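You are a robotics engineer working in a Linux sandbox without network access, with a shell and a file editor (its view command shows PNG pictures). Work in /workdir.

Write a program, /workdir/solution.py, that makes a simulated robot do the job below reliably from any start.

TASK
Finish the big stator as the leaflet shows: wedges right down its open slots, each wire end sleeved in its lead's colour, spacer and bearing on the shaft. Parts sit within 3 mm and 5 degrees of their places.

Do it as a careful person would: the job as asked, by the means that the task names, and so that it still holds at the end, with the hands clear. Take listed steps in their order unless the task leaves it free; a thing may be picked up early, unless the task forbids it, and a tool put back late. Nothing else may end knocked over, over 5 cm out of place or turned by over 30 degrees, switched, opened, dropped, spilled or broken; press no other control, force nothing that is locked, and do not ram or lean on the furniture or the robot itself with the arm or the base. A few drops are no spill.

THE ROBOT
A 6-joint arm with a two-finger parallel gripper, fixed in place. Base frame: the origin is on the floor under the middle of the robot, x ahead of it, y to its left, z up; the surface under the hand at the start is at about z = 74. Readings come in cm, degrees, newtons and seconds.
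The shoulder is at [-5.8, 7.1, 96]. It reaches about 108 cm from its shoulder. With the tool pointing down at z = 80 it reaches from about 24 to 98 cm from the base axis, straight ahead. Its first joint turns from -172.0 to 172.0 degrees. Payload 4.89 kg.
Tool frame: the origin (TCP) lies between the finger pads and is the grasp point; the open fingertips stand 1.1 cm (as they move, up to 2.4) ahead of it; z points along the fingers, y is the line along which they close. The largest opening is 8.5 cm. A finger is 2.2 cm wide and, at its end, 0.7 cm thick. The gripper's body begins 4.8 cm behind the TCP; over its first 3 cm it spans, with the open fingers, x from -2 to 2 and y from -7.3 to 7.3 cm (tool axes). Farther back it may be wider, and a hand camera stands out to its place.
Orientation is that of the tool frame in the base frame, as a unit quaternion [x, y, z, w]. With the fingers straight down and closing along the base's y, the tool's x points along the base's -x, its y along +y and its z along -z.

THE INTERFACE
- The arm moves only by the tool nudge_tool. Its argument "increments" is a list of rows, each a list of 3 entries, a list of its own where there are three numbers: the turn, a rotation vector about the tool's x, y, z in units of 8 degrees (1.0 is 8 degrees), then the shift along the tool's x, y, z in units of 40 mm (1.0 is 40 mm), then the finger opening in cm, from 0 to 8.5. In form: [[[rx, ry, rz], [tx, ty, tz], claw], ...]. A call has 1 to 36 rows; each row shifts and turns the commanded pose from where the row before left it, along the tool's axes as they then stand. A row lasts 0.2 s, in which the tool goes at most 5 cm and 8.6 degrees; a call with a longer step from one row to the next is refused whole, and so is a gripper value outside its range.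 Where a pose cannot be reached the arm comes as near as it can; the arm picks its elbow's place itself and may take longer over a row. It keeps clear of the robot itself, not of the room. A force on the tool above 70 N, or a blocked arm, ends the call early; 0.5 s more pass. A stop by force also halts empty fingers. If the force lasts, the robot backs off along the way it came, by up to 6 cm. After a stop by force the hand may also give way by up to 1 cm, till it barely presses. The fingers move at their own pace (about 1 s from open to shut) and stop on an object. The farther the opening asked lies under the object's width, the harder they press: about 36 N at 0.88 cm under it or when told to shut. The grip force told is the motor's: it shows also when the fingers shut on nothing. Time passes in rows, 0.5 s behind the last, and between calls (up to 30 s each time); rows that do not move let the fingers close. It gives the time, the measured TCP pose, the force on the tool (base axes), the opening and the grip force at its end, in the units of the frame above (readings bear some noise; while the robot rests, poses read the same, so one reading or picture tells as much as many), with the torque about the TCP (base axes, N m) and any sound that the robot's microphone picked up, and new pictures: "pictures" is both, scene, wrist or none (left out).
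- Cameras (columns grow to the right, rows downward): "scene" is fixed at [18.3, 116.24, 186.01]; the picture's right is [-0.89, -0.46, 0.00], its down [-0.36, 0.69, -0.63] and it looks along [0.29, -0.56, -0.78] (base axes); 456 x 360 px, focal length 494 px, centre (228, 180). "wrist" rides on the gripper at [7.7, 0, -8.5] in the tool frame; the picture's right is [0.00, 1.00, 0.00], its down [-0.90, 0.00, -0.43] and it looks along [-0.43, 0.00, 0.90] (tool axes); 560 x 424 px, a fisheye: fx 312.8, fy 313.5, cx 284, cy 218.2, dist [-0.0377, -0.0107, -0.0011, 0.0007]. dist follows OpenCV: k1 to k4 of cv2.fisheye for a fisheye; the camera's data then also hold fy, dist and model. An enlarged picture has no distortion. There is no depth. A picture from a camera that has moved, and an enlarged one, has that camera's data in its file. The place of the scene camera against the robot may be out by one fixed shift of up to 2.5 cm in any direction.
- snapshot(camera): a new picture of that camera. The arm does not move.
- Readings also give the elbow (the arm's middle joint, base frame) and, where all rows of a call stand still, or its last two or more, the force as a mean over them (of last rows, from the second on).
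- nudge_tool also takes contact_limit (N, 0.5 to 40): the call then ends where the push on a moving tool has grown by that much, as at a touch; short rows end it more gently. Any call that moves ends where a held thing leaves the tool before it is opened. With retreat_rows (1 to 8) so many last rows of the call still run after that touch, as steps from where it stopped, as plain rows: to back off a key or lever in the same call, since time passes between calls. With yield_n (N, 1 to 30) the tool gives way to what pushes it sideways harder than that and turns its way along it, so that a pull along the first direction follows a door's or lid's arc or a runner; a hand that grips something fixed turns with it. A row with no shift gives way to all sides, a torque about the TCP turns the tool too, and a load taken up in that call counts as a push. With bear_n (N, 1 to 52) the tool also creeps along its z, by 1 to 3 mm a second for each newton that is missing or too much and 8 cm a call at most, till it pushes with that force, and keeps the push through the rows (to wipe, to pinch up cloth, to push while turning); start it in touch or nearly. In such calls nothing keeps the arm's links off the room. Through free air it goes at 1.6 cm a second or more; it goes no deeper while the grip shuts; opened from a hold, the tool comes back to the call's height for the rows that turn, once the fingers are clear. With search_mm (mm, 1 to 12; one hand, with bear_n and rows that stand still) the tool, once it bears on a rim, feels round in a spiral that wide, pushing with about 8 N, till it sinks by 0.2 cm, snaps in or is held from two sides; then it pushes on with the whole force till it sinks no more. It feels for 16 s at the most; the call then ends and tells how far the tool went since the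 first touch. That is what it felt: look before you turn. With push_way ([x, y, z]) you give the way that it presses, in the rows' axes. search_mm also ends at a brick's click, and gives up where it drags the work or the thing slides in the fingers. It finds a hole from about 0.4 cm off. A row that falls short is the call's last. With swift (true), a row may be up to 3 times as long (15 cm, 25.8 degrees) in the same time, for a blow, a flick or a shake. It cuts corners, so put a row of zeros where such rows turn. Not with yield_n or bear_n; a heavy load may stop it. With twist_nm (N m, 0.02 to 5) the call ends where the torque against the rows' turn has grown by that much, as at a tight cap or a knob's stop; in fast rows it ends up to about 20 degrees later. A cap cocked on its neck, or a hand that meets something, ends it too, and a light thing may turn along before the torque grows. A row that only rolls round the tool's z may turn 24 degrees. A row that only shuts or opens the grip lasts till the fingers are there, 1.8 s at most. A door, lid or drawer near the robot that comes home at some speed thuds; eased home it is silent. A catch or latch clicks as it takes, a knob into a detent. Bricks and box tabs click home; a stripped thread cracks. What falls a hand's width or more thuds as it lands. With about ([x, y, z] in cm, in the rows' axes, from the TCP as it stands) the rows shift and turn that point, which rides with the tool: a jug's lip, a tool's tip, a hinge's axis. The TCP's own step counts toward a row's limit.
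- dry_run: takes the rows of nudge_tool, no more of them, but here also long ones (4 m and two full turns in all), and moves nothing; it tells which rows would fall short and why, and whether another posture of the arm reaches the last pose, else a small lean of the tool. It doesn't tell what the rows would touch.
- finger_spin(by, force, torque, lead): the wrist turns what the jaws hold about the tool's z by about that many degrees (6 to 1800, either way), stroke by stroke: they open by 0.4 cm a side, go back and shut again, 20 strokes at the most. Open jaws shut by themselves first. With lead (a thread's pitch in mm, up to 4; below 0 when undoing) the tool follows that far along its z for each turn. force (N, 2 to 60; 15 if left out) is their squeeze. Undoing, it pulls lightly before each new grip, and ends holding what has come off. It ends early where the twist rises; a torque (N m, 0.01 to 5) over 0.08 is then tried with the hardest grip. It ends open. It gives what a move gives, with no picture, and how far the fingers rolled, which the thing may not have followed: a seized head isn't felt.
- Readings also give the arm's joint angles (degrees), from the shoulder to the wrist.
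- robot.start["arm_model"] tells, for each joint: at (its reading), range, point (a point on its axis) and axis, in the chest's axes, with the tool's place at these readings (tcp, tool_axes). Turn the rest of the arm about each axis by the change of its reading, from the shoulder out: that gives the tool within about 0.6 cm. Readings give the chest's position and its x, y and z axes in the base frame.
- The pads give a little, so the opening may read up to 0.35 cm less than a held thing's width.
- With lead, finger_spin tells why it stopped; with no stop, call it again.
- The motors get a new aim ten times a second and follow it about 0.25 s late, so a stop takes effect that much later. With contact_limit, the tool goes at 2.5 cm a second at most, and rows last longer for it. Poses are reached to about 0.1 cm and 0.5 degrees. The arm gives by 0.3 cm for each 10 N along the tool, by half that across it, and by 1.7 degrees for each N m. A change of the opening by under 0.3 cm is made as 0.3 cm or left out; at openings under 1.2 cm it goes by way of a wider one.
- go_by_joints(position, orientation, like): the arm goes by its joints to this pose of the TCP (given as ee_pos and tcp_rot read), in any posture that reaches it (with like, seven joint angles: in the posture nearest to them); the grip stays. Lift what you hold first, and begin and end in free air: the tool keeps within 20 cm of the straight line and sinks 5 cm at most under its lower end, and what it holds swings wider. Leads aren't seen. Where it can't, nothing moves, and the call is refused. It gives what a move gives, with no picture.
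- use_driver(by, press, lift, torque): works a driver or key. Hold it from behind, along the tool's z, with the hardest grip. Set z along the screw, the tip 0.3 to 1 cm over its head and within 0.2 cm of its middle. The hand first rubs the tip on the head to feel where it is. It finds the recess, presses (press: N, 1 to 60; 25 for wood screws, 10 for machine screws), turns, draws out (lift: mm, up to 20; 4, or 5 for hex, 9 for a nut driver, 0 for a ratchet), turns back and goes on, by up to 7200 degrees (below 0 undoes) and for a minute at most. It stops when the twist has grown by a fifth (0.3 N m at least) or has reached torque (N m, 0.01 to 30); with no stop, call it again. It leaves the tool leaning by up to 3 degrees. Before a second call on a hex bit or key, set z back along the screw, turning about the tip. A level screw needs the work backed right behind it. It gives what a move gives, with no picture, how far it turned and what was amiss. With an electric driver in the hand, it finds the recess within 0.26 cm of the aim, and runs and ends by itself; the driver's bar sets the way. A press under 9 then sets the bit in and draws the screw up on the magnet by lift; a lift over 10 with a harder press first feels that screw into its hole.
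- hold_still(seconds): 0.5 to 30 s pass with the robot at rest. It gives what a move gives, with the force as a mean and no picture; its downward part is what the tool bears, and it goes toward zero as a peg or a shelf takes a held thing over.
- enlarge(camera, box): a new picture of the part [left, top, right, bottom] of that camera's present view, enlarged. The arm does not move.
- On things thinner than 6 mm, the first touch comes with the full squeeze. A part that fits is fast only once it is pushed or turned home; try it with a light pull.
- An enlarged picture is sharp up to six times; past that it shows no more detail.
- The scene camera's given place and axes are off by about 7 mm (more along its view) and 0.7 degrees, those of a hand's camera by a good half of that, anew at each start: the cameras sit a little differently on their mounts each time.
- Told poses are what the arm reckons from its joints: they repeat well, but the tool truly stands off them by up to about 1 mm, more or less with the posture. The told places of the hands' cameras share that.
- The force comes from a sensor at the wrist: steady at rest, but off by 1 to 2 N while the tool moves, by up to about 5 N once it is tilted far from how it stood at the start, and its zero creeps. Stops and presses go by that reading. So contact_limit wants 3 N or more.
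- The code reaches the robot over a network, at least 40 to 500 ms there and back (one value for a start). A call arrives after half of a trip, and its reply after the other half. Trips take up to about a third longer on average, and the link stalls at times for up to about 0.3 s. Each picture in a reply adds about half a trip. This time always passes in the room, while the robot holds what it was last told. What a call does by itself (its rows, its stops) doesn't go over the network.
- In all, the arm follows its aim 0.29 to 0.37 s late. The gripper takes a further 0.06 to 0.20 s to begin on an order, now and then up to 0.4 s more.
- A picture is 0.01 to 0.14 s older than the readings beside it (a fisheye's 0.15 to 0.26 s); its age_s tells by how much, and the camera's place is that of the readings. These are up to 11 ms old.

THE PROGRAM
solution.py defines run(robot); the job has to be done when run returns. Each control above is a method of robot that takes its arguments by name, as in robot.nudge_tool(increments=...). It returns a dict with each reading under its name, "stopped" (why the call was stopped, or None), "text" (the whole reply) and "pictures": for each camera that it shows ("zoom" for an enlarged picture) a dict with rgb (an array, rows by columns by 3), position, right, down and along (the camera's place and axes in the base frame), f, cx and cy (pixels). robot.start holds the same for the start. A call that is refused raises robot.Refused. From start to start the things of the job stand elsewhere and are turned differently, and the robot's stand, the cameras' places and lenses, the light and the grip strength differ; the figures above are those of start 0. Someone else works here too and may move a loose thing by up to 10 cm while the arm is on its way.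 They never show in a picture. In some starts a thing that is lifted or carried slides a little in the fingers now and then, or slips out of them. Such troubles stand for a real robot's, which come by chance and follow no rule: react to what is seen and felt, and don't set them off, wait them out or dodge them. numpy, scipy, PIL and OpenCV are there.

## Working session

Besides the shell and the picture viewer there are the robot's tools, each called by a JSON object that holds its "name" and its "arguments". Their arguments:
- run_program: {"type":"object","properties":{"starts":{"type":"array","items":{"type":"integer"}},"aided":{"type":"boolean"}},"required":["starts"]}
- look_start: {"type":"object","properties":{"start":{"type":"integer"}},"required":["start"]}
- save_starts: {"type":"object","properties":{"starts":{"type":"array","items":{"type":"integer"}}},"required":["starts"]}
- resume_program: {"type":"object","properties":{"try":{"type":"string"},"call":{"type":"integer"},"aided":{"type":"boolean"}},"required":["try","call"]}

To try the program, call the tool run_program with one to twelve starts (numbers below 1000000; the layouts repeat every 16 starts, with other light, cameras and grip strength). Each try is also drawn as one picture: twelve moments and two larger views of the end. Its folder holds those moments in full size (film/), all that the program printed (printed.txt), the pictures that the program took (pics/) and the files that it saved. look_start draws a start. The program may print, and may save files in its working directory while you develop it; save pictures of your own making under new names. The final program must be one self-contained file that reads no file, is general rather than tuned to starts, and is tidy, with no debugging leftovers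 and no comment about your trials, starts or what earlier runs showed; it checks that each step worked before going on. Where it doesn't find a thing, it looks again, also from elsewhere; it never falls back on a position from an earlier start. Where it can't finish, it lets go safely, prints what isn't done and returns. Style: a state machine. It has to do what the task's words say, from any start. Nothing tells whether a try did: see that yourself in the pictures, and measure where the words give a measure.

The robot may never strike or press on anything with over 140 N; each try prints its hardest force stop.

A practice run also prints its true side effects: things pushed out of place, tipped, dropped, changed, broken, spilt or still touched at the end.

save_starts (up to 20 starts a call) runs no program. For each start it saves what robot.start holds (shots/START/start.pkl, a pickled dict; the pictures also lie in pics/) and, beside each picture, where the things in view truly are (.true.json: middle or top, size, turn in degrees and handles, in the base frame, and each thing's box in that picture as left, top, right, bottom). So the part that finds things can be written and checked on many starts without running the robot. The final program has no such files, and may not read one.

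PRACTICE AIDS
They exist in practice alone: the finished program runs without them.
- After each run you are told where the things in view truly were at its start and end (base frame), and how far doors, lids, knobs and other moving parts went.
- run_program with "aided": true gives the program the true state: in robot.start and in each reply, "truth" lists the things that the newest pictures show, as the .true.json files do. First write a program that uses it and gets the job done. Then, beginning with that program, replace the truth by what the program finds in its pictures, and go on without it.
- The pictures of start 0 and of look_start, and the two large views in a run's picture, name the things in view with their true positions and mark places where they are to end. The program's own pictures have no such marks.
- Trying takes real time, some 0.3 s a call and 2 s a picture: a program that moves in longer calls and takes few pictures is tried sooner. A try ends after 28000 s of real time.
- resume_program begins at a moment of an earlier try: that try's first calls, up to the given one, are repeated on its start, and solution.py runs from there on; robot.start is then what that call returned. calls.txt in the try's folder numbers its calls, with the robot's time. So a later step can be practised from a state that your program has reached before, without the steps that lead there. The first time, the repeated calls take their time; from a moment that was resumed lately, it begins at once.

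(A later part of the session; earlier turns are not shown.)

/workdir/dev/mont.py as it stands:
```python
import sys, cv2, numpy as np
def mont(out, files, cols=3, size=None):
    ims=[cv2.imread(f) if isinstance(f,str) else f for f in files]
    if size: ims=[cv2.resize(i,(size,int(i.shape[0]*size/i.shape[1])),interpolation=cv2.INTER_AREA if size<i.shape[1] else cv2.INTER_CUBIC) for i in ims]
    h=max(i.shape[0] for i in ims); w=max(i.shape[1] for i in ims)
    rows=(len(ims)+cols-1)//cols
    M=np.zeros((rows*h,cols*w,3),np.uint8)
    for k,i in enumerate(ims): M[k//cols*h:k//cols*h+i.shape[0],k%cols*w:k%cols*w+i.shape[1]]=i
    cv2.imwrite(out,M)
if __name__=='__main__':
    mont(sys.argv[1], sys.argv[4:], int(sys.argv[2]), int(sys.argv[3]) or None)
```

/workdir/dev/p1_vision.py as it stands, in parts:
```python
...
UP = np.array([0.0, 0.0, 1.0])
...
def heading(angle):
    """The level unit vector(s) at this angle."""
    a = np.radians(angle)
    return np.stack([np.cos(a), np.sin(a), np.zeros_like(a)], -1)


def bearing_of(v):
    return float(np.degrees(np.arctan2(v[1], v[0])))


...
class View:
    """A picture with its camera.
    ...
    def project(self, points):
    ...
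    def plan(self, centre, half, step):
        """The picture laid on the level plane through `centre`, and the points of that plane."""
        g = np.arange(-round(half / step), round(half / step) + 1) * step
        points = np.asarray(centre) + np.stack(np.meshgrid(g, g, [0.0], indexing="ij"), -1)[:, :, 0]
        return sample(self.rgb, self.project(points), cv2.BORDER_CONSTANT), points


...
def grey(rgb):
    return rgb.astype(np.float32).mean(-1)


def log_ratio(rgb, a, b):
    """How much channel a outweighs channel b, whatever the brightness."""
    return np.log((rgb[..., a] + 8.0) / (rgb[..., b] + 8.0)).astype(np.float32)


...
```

View /workdir/m.png

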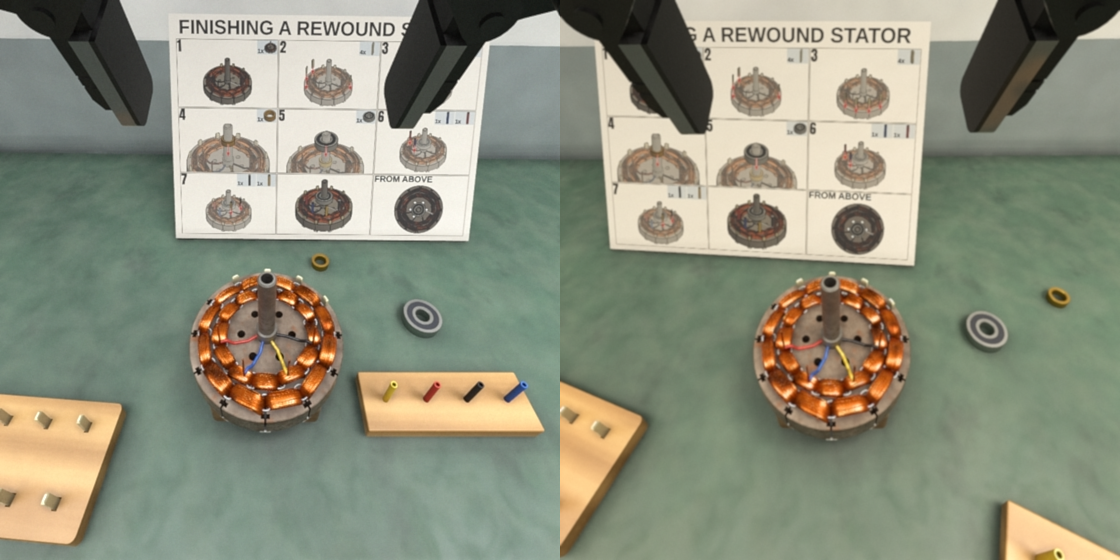

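View /workdir/m2.png

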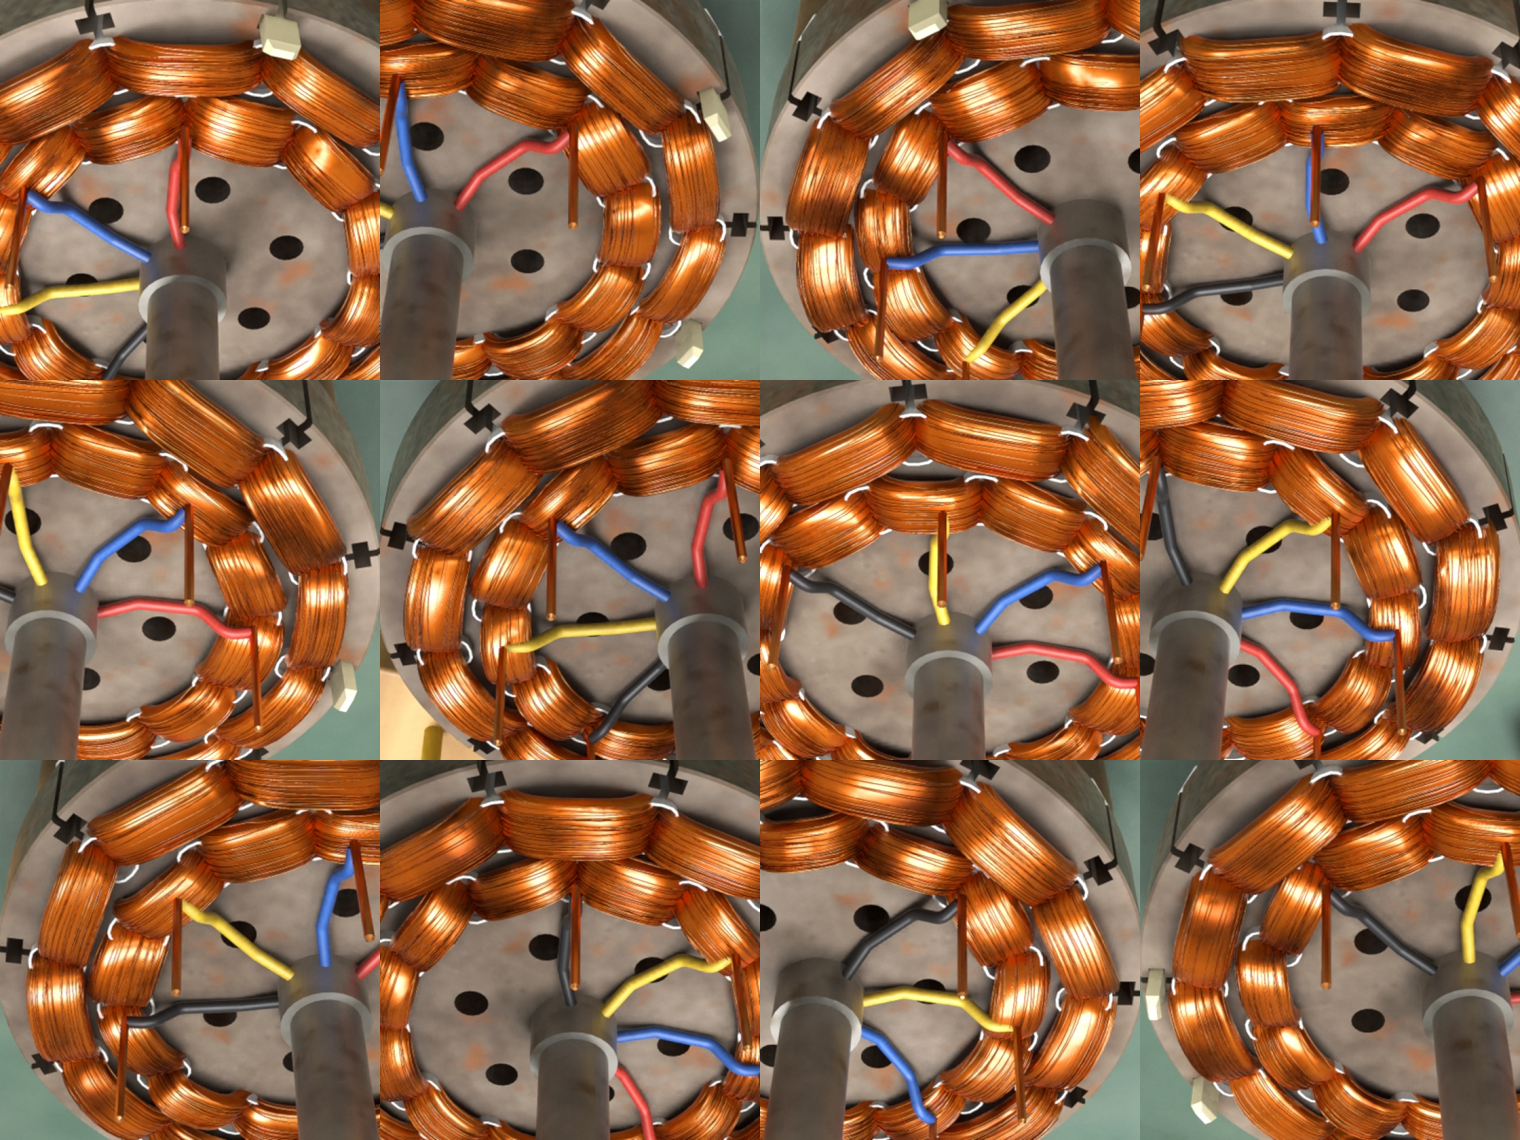

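```bash
cd /workdir; python3 dev/mont.py m.png 3 500 runs/003_start0/leaf[3-8].png
cat > dev/t3.py <<'E'
import pickle,sys
exec(open('/workdir/dev/p1_vision.py').read())
c=np.array([64.58,46.467,80.478]); 
tips={0:[(184.5,230),(573-380,226),(941-760,235)],1:[(1315-1140,223),(189,604-380),(551-380,617-380)],2:[(944-760,604-380),(1335-1140,604-380),(176,992-760)],3:[(575-380,988-760),(962-760,996-760),(1326-1140,987-760)]}
feet={0:[(184.5,128),(573-380,132),(944-760,137)],1:[(1318-1140,130),(186,506-380),(554-380,521-380)],2:[(942-760,514-380),(1334-1140,515-380),(179,901-760)],3:[(576-380,888-760),(961-760,898-760),(1327-1140,893-760)]}
for k in range(4):
    V=[]
    for j in range(3):
        d=pickle.load(open(f'/workdir/runs/013_start0/w{k}{j}.pkl','rb')); V.append(View(d['pic'],d['mount']))
    for nm,T in (('tip',tips),('foot',feet)):
        r=least_squares(lambda X: np.concatenate([v.project(X)-np.array(p)*560/380 for v,p in zip(V,T[k])]),c+UP*2)
        X=r.x-c; print(k,nm,X.round(3),'r %.3f a %.2f'%(np.hypot(*X[:2]),bearing_of(X)%360),r.fun.round(1))
E
python3 dev/t3.py
```

```text
0 tip [-1.1    4.12   3.371] r 4.264 a 104.94 [-0.1  0.1  0.7 -0.8  0.6  0.7]
0 foot [-1.086  4.117  0.511] r 4.257 a 104.78 [ 1.6  5.5  1.9 -5.5  0.2 -0. ]
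1 tip [-3.861  1.816  3.373] r 4.267 a 154.80 [ 2.2  2.4  0.1 -3.  -0.6  0.6]
1 foot [-3.806  1.772  0.523] r 4.198 a 155.04 [-0.  -1.1  0.1  0.2  0.5  0.9]
2 tip [-3.838 -1.778  3.316] r 4.229 a 204.85 [-2.5  0.3  0.8  1.1  0.8 -1.5]
2 foot [-3.805 -1.777  0.67 ] r 4.200 a 205.03 [ 0.7  1.5  0.3 -1.4 -0.2 -0.1]
3 tip [-1.076 -4.102  3.368] r 4.240 a 255.30 [ 0.1 -0.7 -0.1  0.2  0.1  0.4]
3 foot [-1.059 -4.1    0.524] r 4.235 a 255.51 [-1.1  3.3 -0.6  0.9 -1.7 -4.2]
```

View /workdir/m.png

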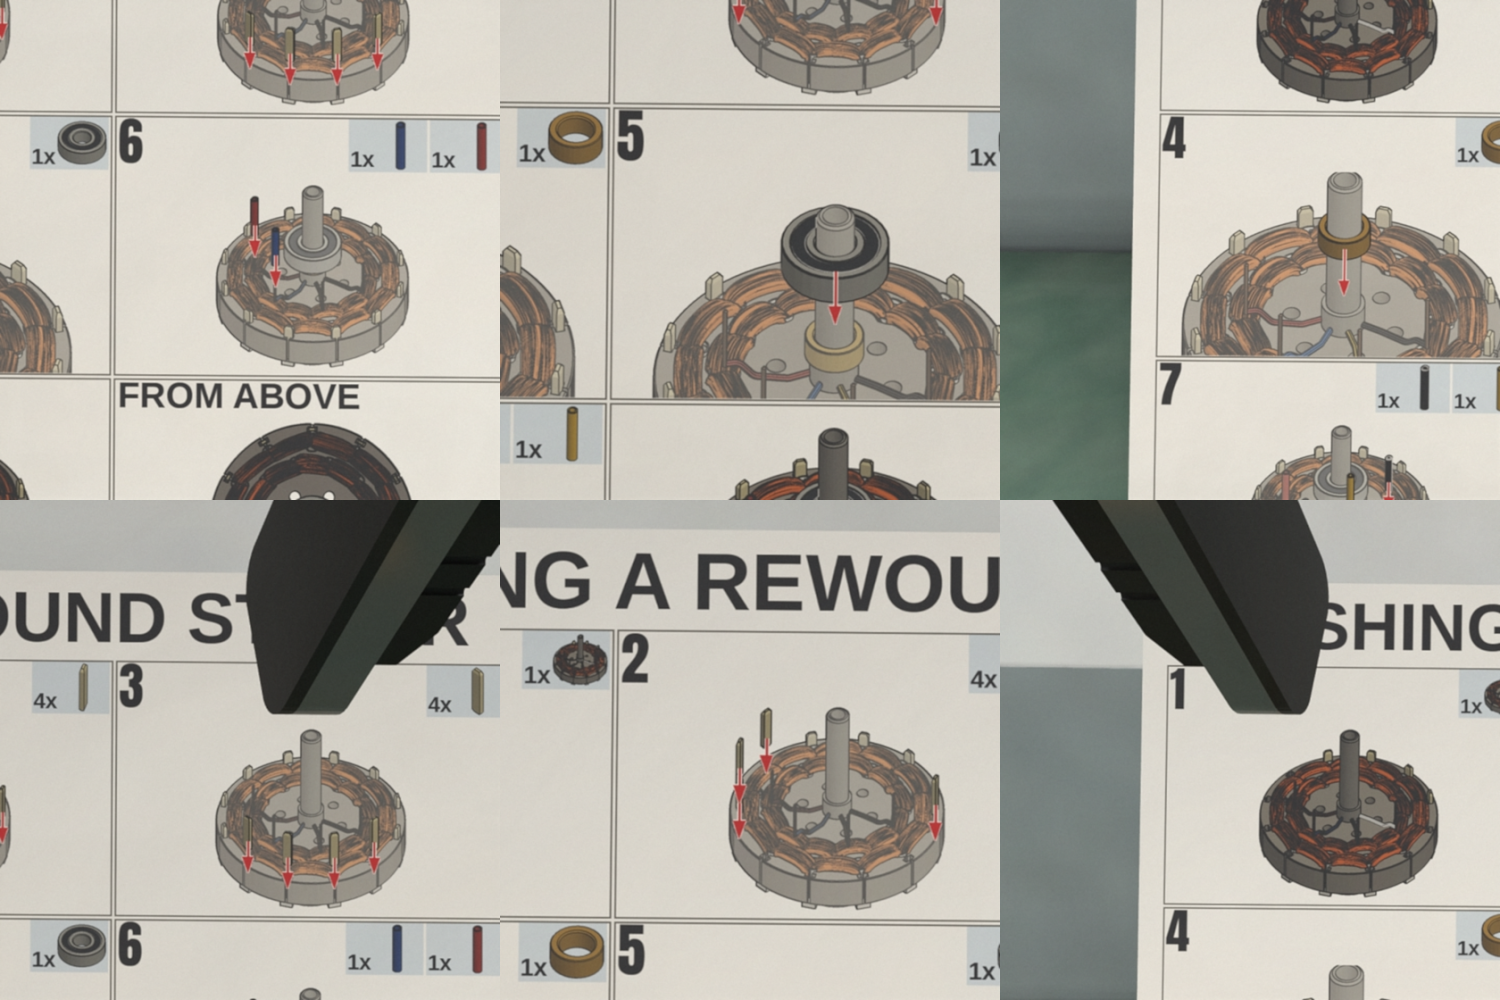

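```bash
cd /workdir
cat > dev/t4.py <<'E'
import pickle,sys
exec(open('/workdir/dev/p1_vision.py').read())
sys.path.insert(0,'/workdir/dev'); from mont import mont
ims=[]
for s in range(16):
    d=pickle.load(open(f'/workdir/data/s{s}/over.pkl','rb')); ims.append(d['r']['rgb'][:,:,::-1].copy())
mont('/workdir/m.png',ims,4,440)
print(pickle.load(open('/workdir/data/cal.pkl','rb'))[0])
E
python3 dev/t4.py; python3 dev/mont.py m2.png 5 380 runs/010_start0/a[0-8].png runs/013_start0/[sb][012].png
```

```text
(array([64.59886048, 46.48784571, 80.45663896]), np.float64(359.97981601365257), array([-0.08607175, -0.19282252, -0.44260094, -0.15687308, -0.19455399,
       -0.61957908,  0.3419655 ]), [np.float64(0.07587078741704424), np.float64(0.06597832126493067), np.float64(0.11176041380181509), np.float64(0.09631075605072412)], array([-1.00727061e-05, -6.42905232e-03,  1.77092832e-03,  3.31314431e-03,
       -4.31001806e-04,  1.15248375e-02, -6.39164851e-04,  2.47951166e-03,
       -2.27694447e-02, -2.63614876e-03,  4.11427214e-03,  1.18124375e-03]))
```

View /workdir/m.png

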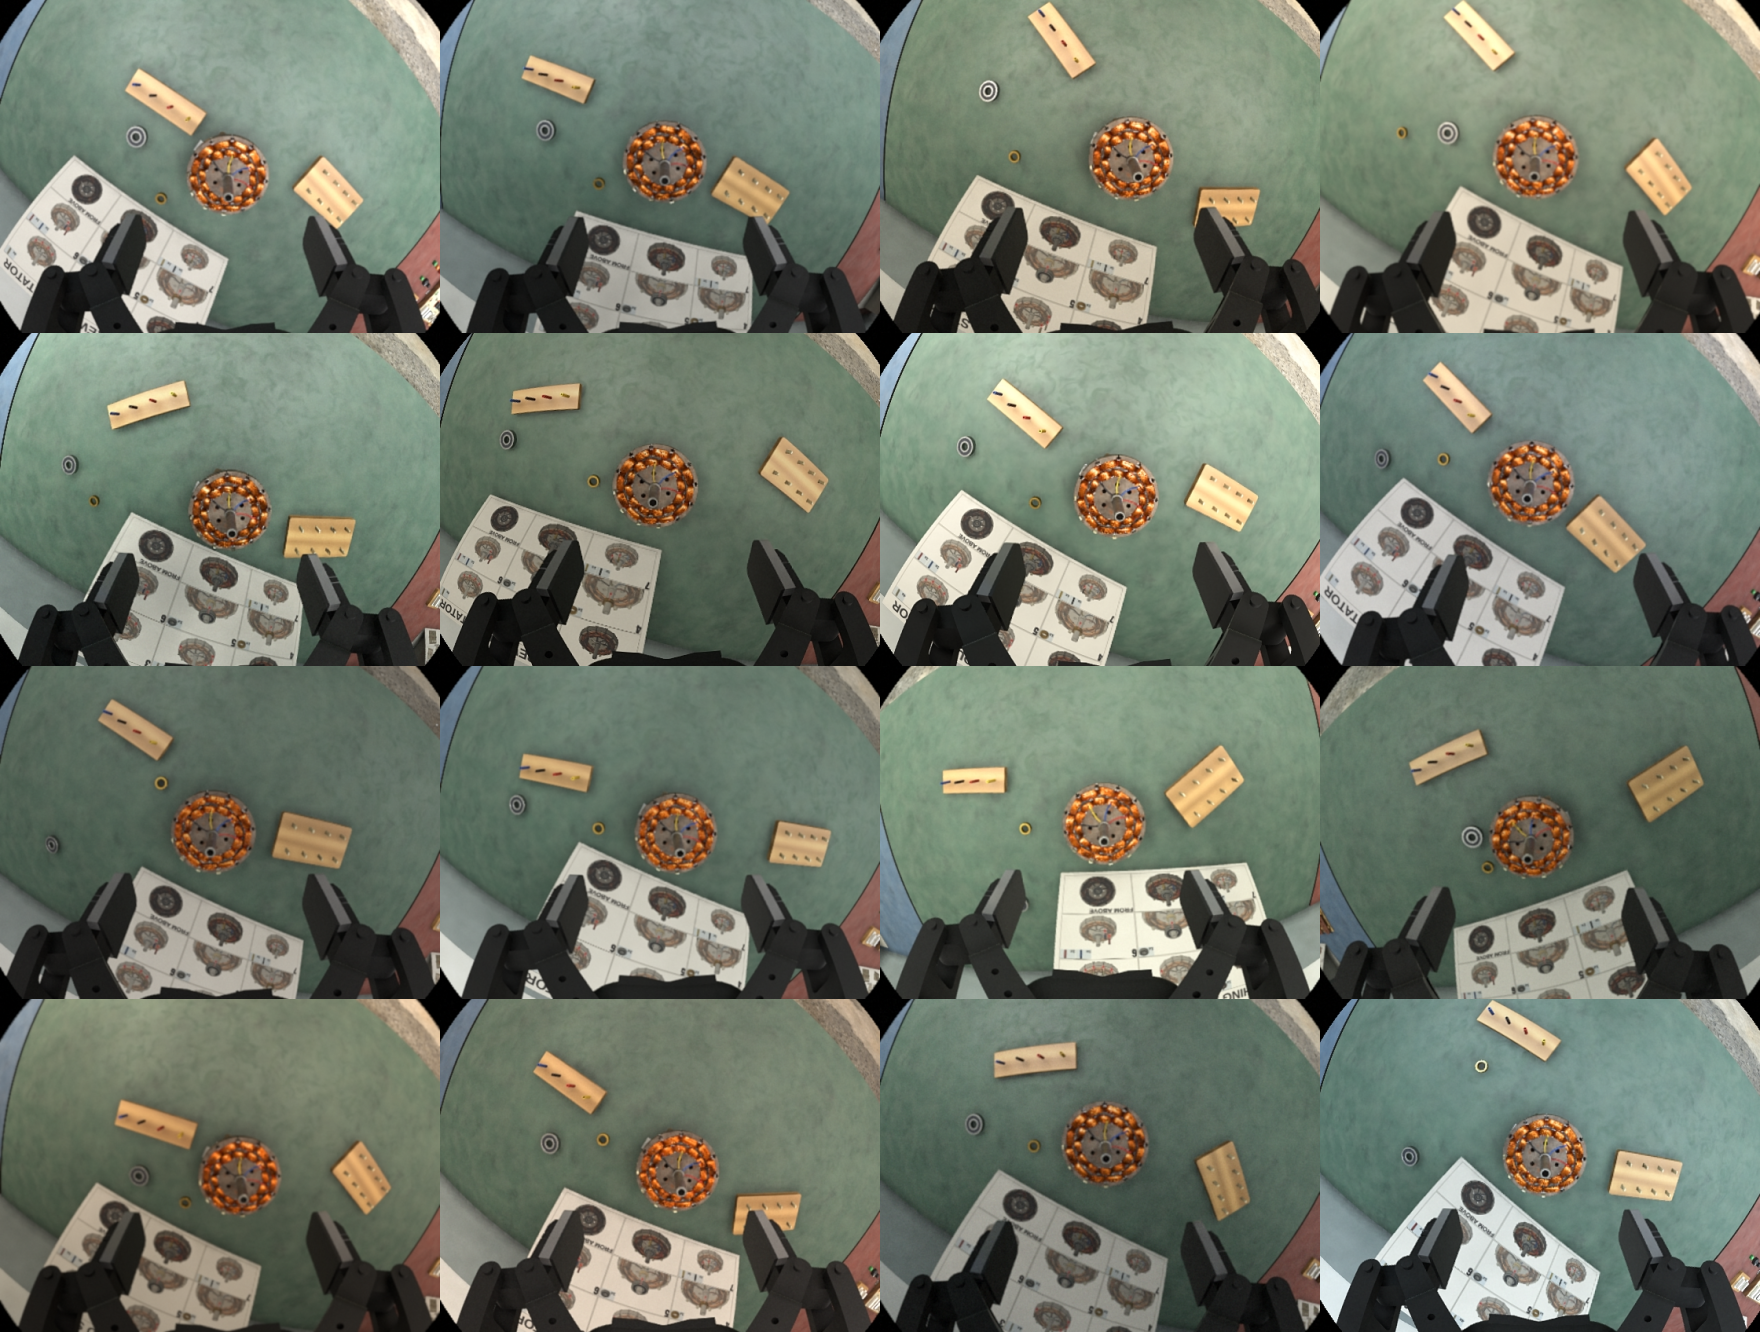

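View /workdir/m2.png

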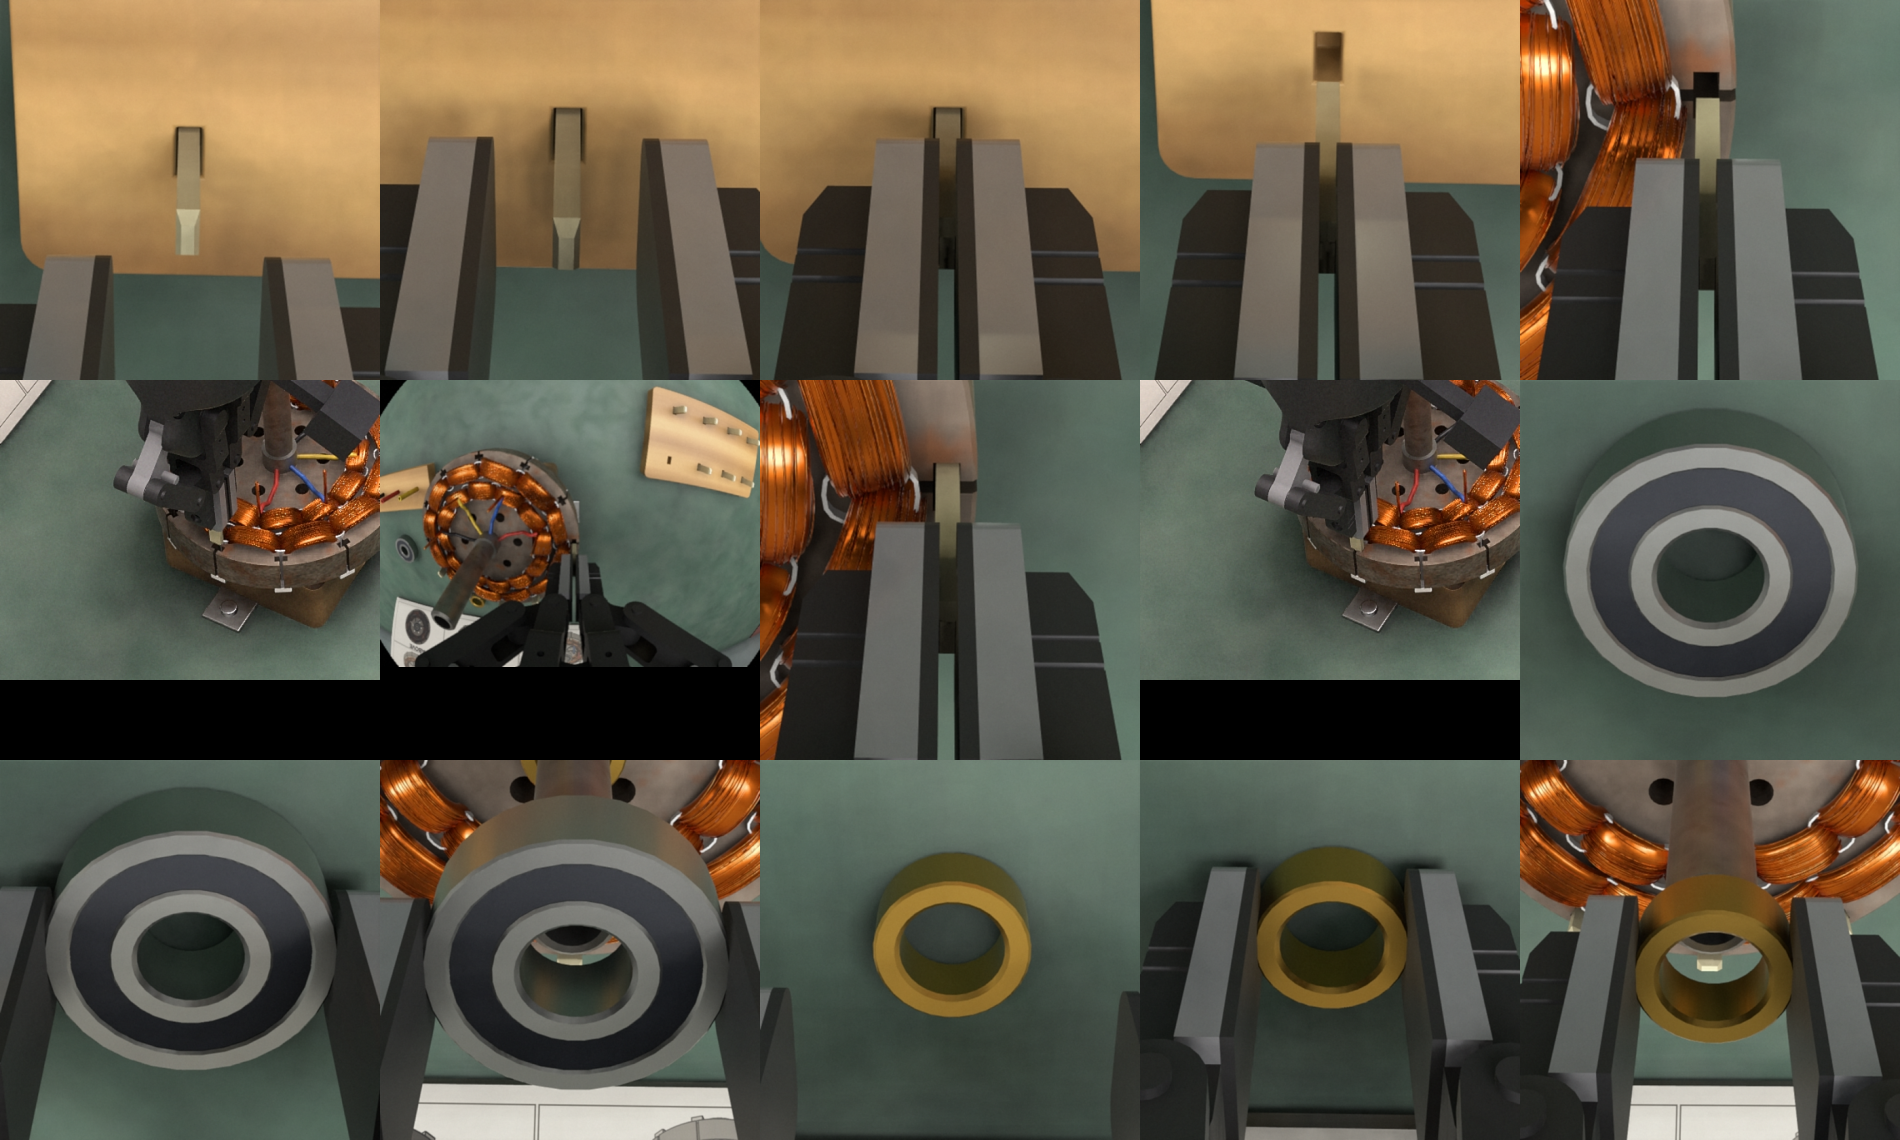

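```bash
cd /workdir; cat > dev/t5.py <<'E'
import pickle,sys
exec(open('/workdir/dev/p1_vision.py').read())
cal=pickle.load(open('/workdir/data/cal.pkl','rb'))
np.set_printoptions(precision=2,suppress=True,linewidth=200)
for s in range(16):
    d=pickle.load(open(f'/workdir/data/s{s}/over.pkl','rb')); c,yaw,m=cal[s][:3]
    v=View(d['r'],m)
    rgb,P=v.plan(c-UP*6.4,30,.3); r=np.linalg.norm((P-c)[...,:2],axis=-1); back=(P-c)@heading(yaw)
    ok=(r>12)&(back<0)&(rgb.sum(-1)>0)
    a,b=log_ratio(rgb,0,1),log_ratio(rgb,1,2)
    t=np.median(rgb[ok],0)
    w=(r>12)&(back<12)&(a>0.05)&(b>.25)&(grey(rgb)>1.1*t.mean())
    hub,P2=v.plan(c,3,.1); rr=np.linalg.norm((P2-c)[...,:2],axis=-1); hh=np.median(hub[(rr>1.5)&(rr<3)],0)
    print(s,'table',t,np.percentile(a[ok],[10,50,80]),np.percentile(b[ok],[10,50,80]),'wood',np.median(rgb[w],0),np.percentile(a[w],[5,50]),np.percentile(b[w],[5,50]),'hub',hh, np.array([log_ratio(hh,0,1),log_ratio(hh,1,2)]))
E
python3 dev/t5.py
```

```text
0 table [147.54 168.46 153.22] [-0.15 -0.12 -0.1 ] [0.07 0.09 0.1 ] wood [253.06 211.72 157.93] [0.07 0.17] [0.25 0.27] hub [142.34 121.67 106.78] [0.15 0.12]
1 table [122.09 142.12 130.18] [-0.17 -0.14 -0.12] [0.05 0.07 0.09] wood [203.23 164.91 115.29] [0.16 0.2 ] [0.26 0.35] hub [118.5  104.05  92.85] [0.12 0.11]
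2 table [140.12 154.12 131.02] [-0.11 -0.09 -0.07] [0.14 0.15 0.16] wood [243.82 197.59 143.67] [0.09 0.2 ] [0.26 0.3 ] hub [141.26 117.73  96.54] [0.17 0.18]
3 table [149.   161.97 137.41] [-0.1  -0.08 -0.06] [0.14 0.15 0.17] wood [247.48 199.34 141.36] [0.08 0.2 ] [0.25 0.33] hub [149.78 125.3  103.54] [0.17 0.18]
4 table [131.12 151.95 133.23] [-0.18 -0.14 -0.12] [0.09 0.11 0.14] wood [219.45 181.94 121.04] [0.08 0.18] [0.26 0.39] hub [123.2  107.21  91.38] [0.13 0.15]
5 table [111.98 126.93 108.61] [-0.14 -0.11 -0.1 ] [0.13 0.15 0.16] wood [204.63 169.26 123.26] [0.12 0.18] [0.26 0.3 ] hub [113.64  96.85  80.75] [0.15 0.17]
6 table [161.71 181.88 159.38] [-0.13 -0.11 -0.08] [0.11 0.12 0.14] wood [254.34 220.89 161.62] [0.06 0.13] [0.26 0.3 ] hub [151.25 129.73 108.94] [0.15 0.16]
7 table [127.06 149.27 141.39] [-0.17 -0.15 -0.14] [0.04 0.05 0.06] wood [205.55 168.3  122.77] [0.17 0.19] [0.26 0.3 ] hub [127.19 111.99 103.81] [0.12 0.07]
8 table [ 93.25 107.5   94.4 ] [-0.15 -0.13 -0.11] [0.1  0.11 0.13] wood [170.56 136.12  95.03] [0.16 0.21] [0.27 0.33] hub [98.   83.24 71.39] [0.15 0.14]
9 table [105.48 123.84 109.91] [-0.16 -0.15 -0.14] [0.1  0.11 0.12] wood [195.51 159.99 116.  ] [0.15 0.19] [0.26 0.31] hub [111.03  95.49  82.17] [0.14 0.14]
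10 table [134.76 156.19 131.48] [-0.16 -0.14 -0.12] [0.14 0.15 0.17] wood [236.   192.31 129.73] [0.09 0.2 ] [0.3  0.37] hub [146.95 126.98 105.46] [0.14 0.17]
11 table [ 95.02 112.71  98.06] [-0.18 -0.16 -0.14] [0.11 0.13 0.14] wood [167.38 138.84  90.91] [0.13 0.18] [0.25 0.37] hub [97.79 85.85 72.26] [0.12 0.16]
12 table [119.29 126.78 103.81] [-0.08 -0.06 -0.04] [0.16 0.18 0.19] wood [203.34 153.47  99.06] [0.24 0.27] [0.36 0.41] hub [99.68 79.78 62.71] [0.2  0.22]
13 table [115.86 126.3  107.1 ] [-0.1  -0.08 -0.07] [0.14 0.15 0.16] wood [205.02 155.63 103.52] [0.22 0.26] [0.33 0.39] hub [119.04  96.24  79.2 ] [0.2  0.18]
14 table [ 93.34 110.34  97.27] [-0.18 -0.15 -0.11] [0.09 0.11 0.13] wood [163.37 132.7   90.19] [0.14 0.2 ] [0.26 0.36] hub [97.89 86.09 75.54] [0.12 0.12]
15 table [124.06 152.06 144.93] [-0.21 -0.19 -0.17] [0.03 0.05 0.06] wood [233.97 204.61 154.88] [0.1  0.13] [0.25 0.26] hub [131.98 121.13 111.81] [0.08 0.07]
```

```bash
cd /workdir; cat > dev/t6.py <<'E'
import pickle,sys
exec(open('/workdir/dev/p1_vision.py').read())
sys.path.insert(0,'/workdir/dev'); from mont import mont
ims=[]
for n,X,half in (('b0',[69.8,28.7,75.3],2.6),('s0',[77.8,39.5,75.0],1.6)):
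    d=pickle.load(open(f'/workdir/runs/013_start0/{n}.pkl','rb')); v=View(d['pic'],d['mount'])
    rgb,P=v.plan(np.array(X),half,half/400); im=np.ascontiguousarray(rgb[::-1,::-1,::-1]).astype(np.uint8)
    for r in np.arange(.5,half,.25): cv2.line(im,(int(400+r*400/half),395),(int(400+r*400/half),405),(0,0,255)); cv2.line(im,(int(400-r*400/half),395),(int(400-r*400/half),405),(0,0,255))
    ims.append(im)
mont('/workdir/m.png',ims,2)
E
python3 dev/t6.py
```

```text
(no output)
```

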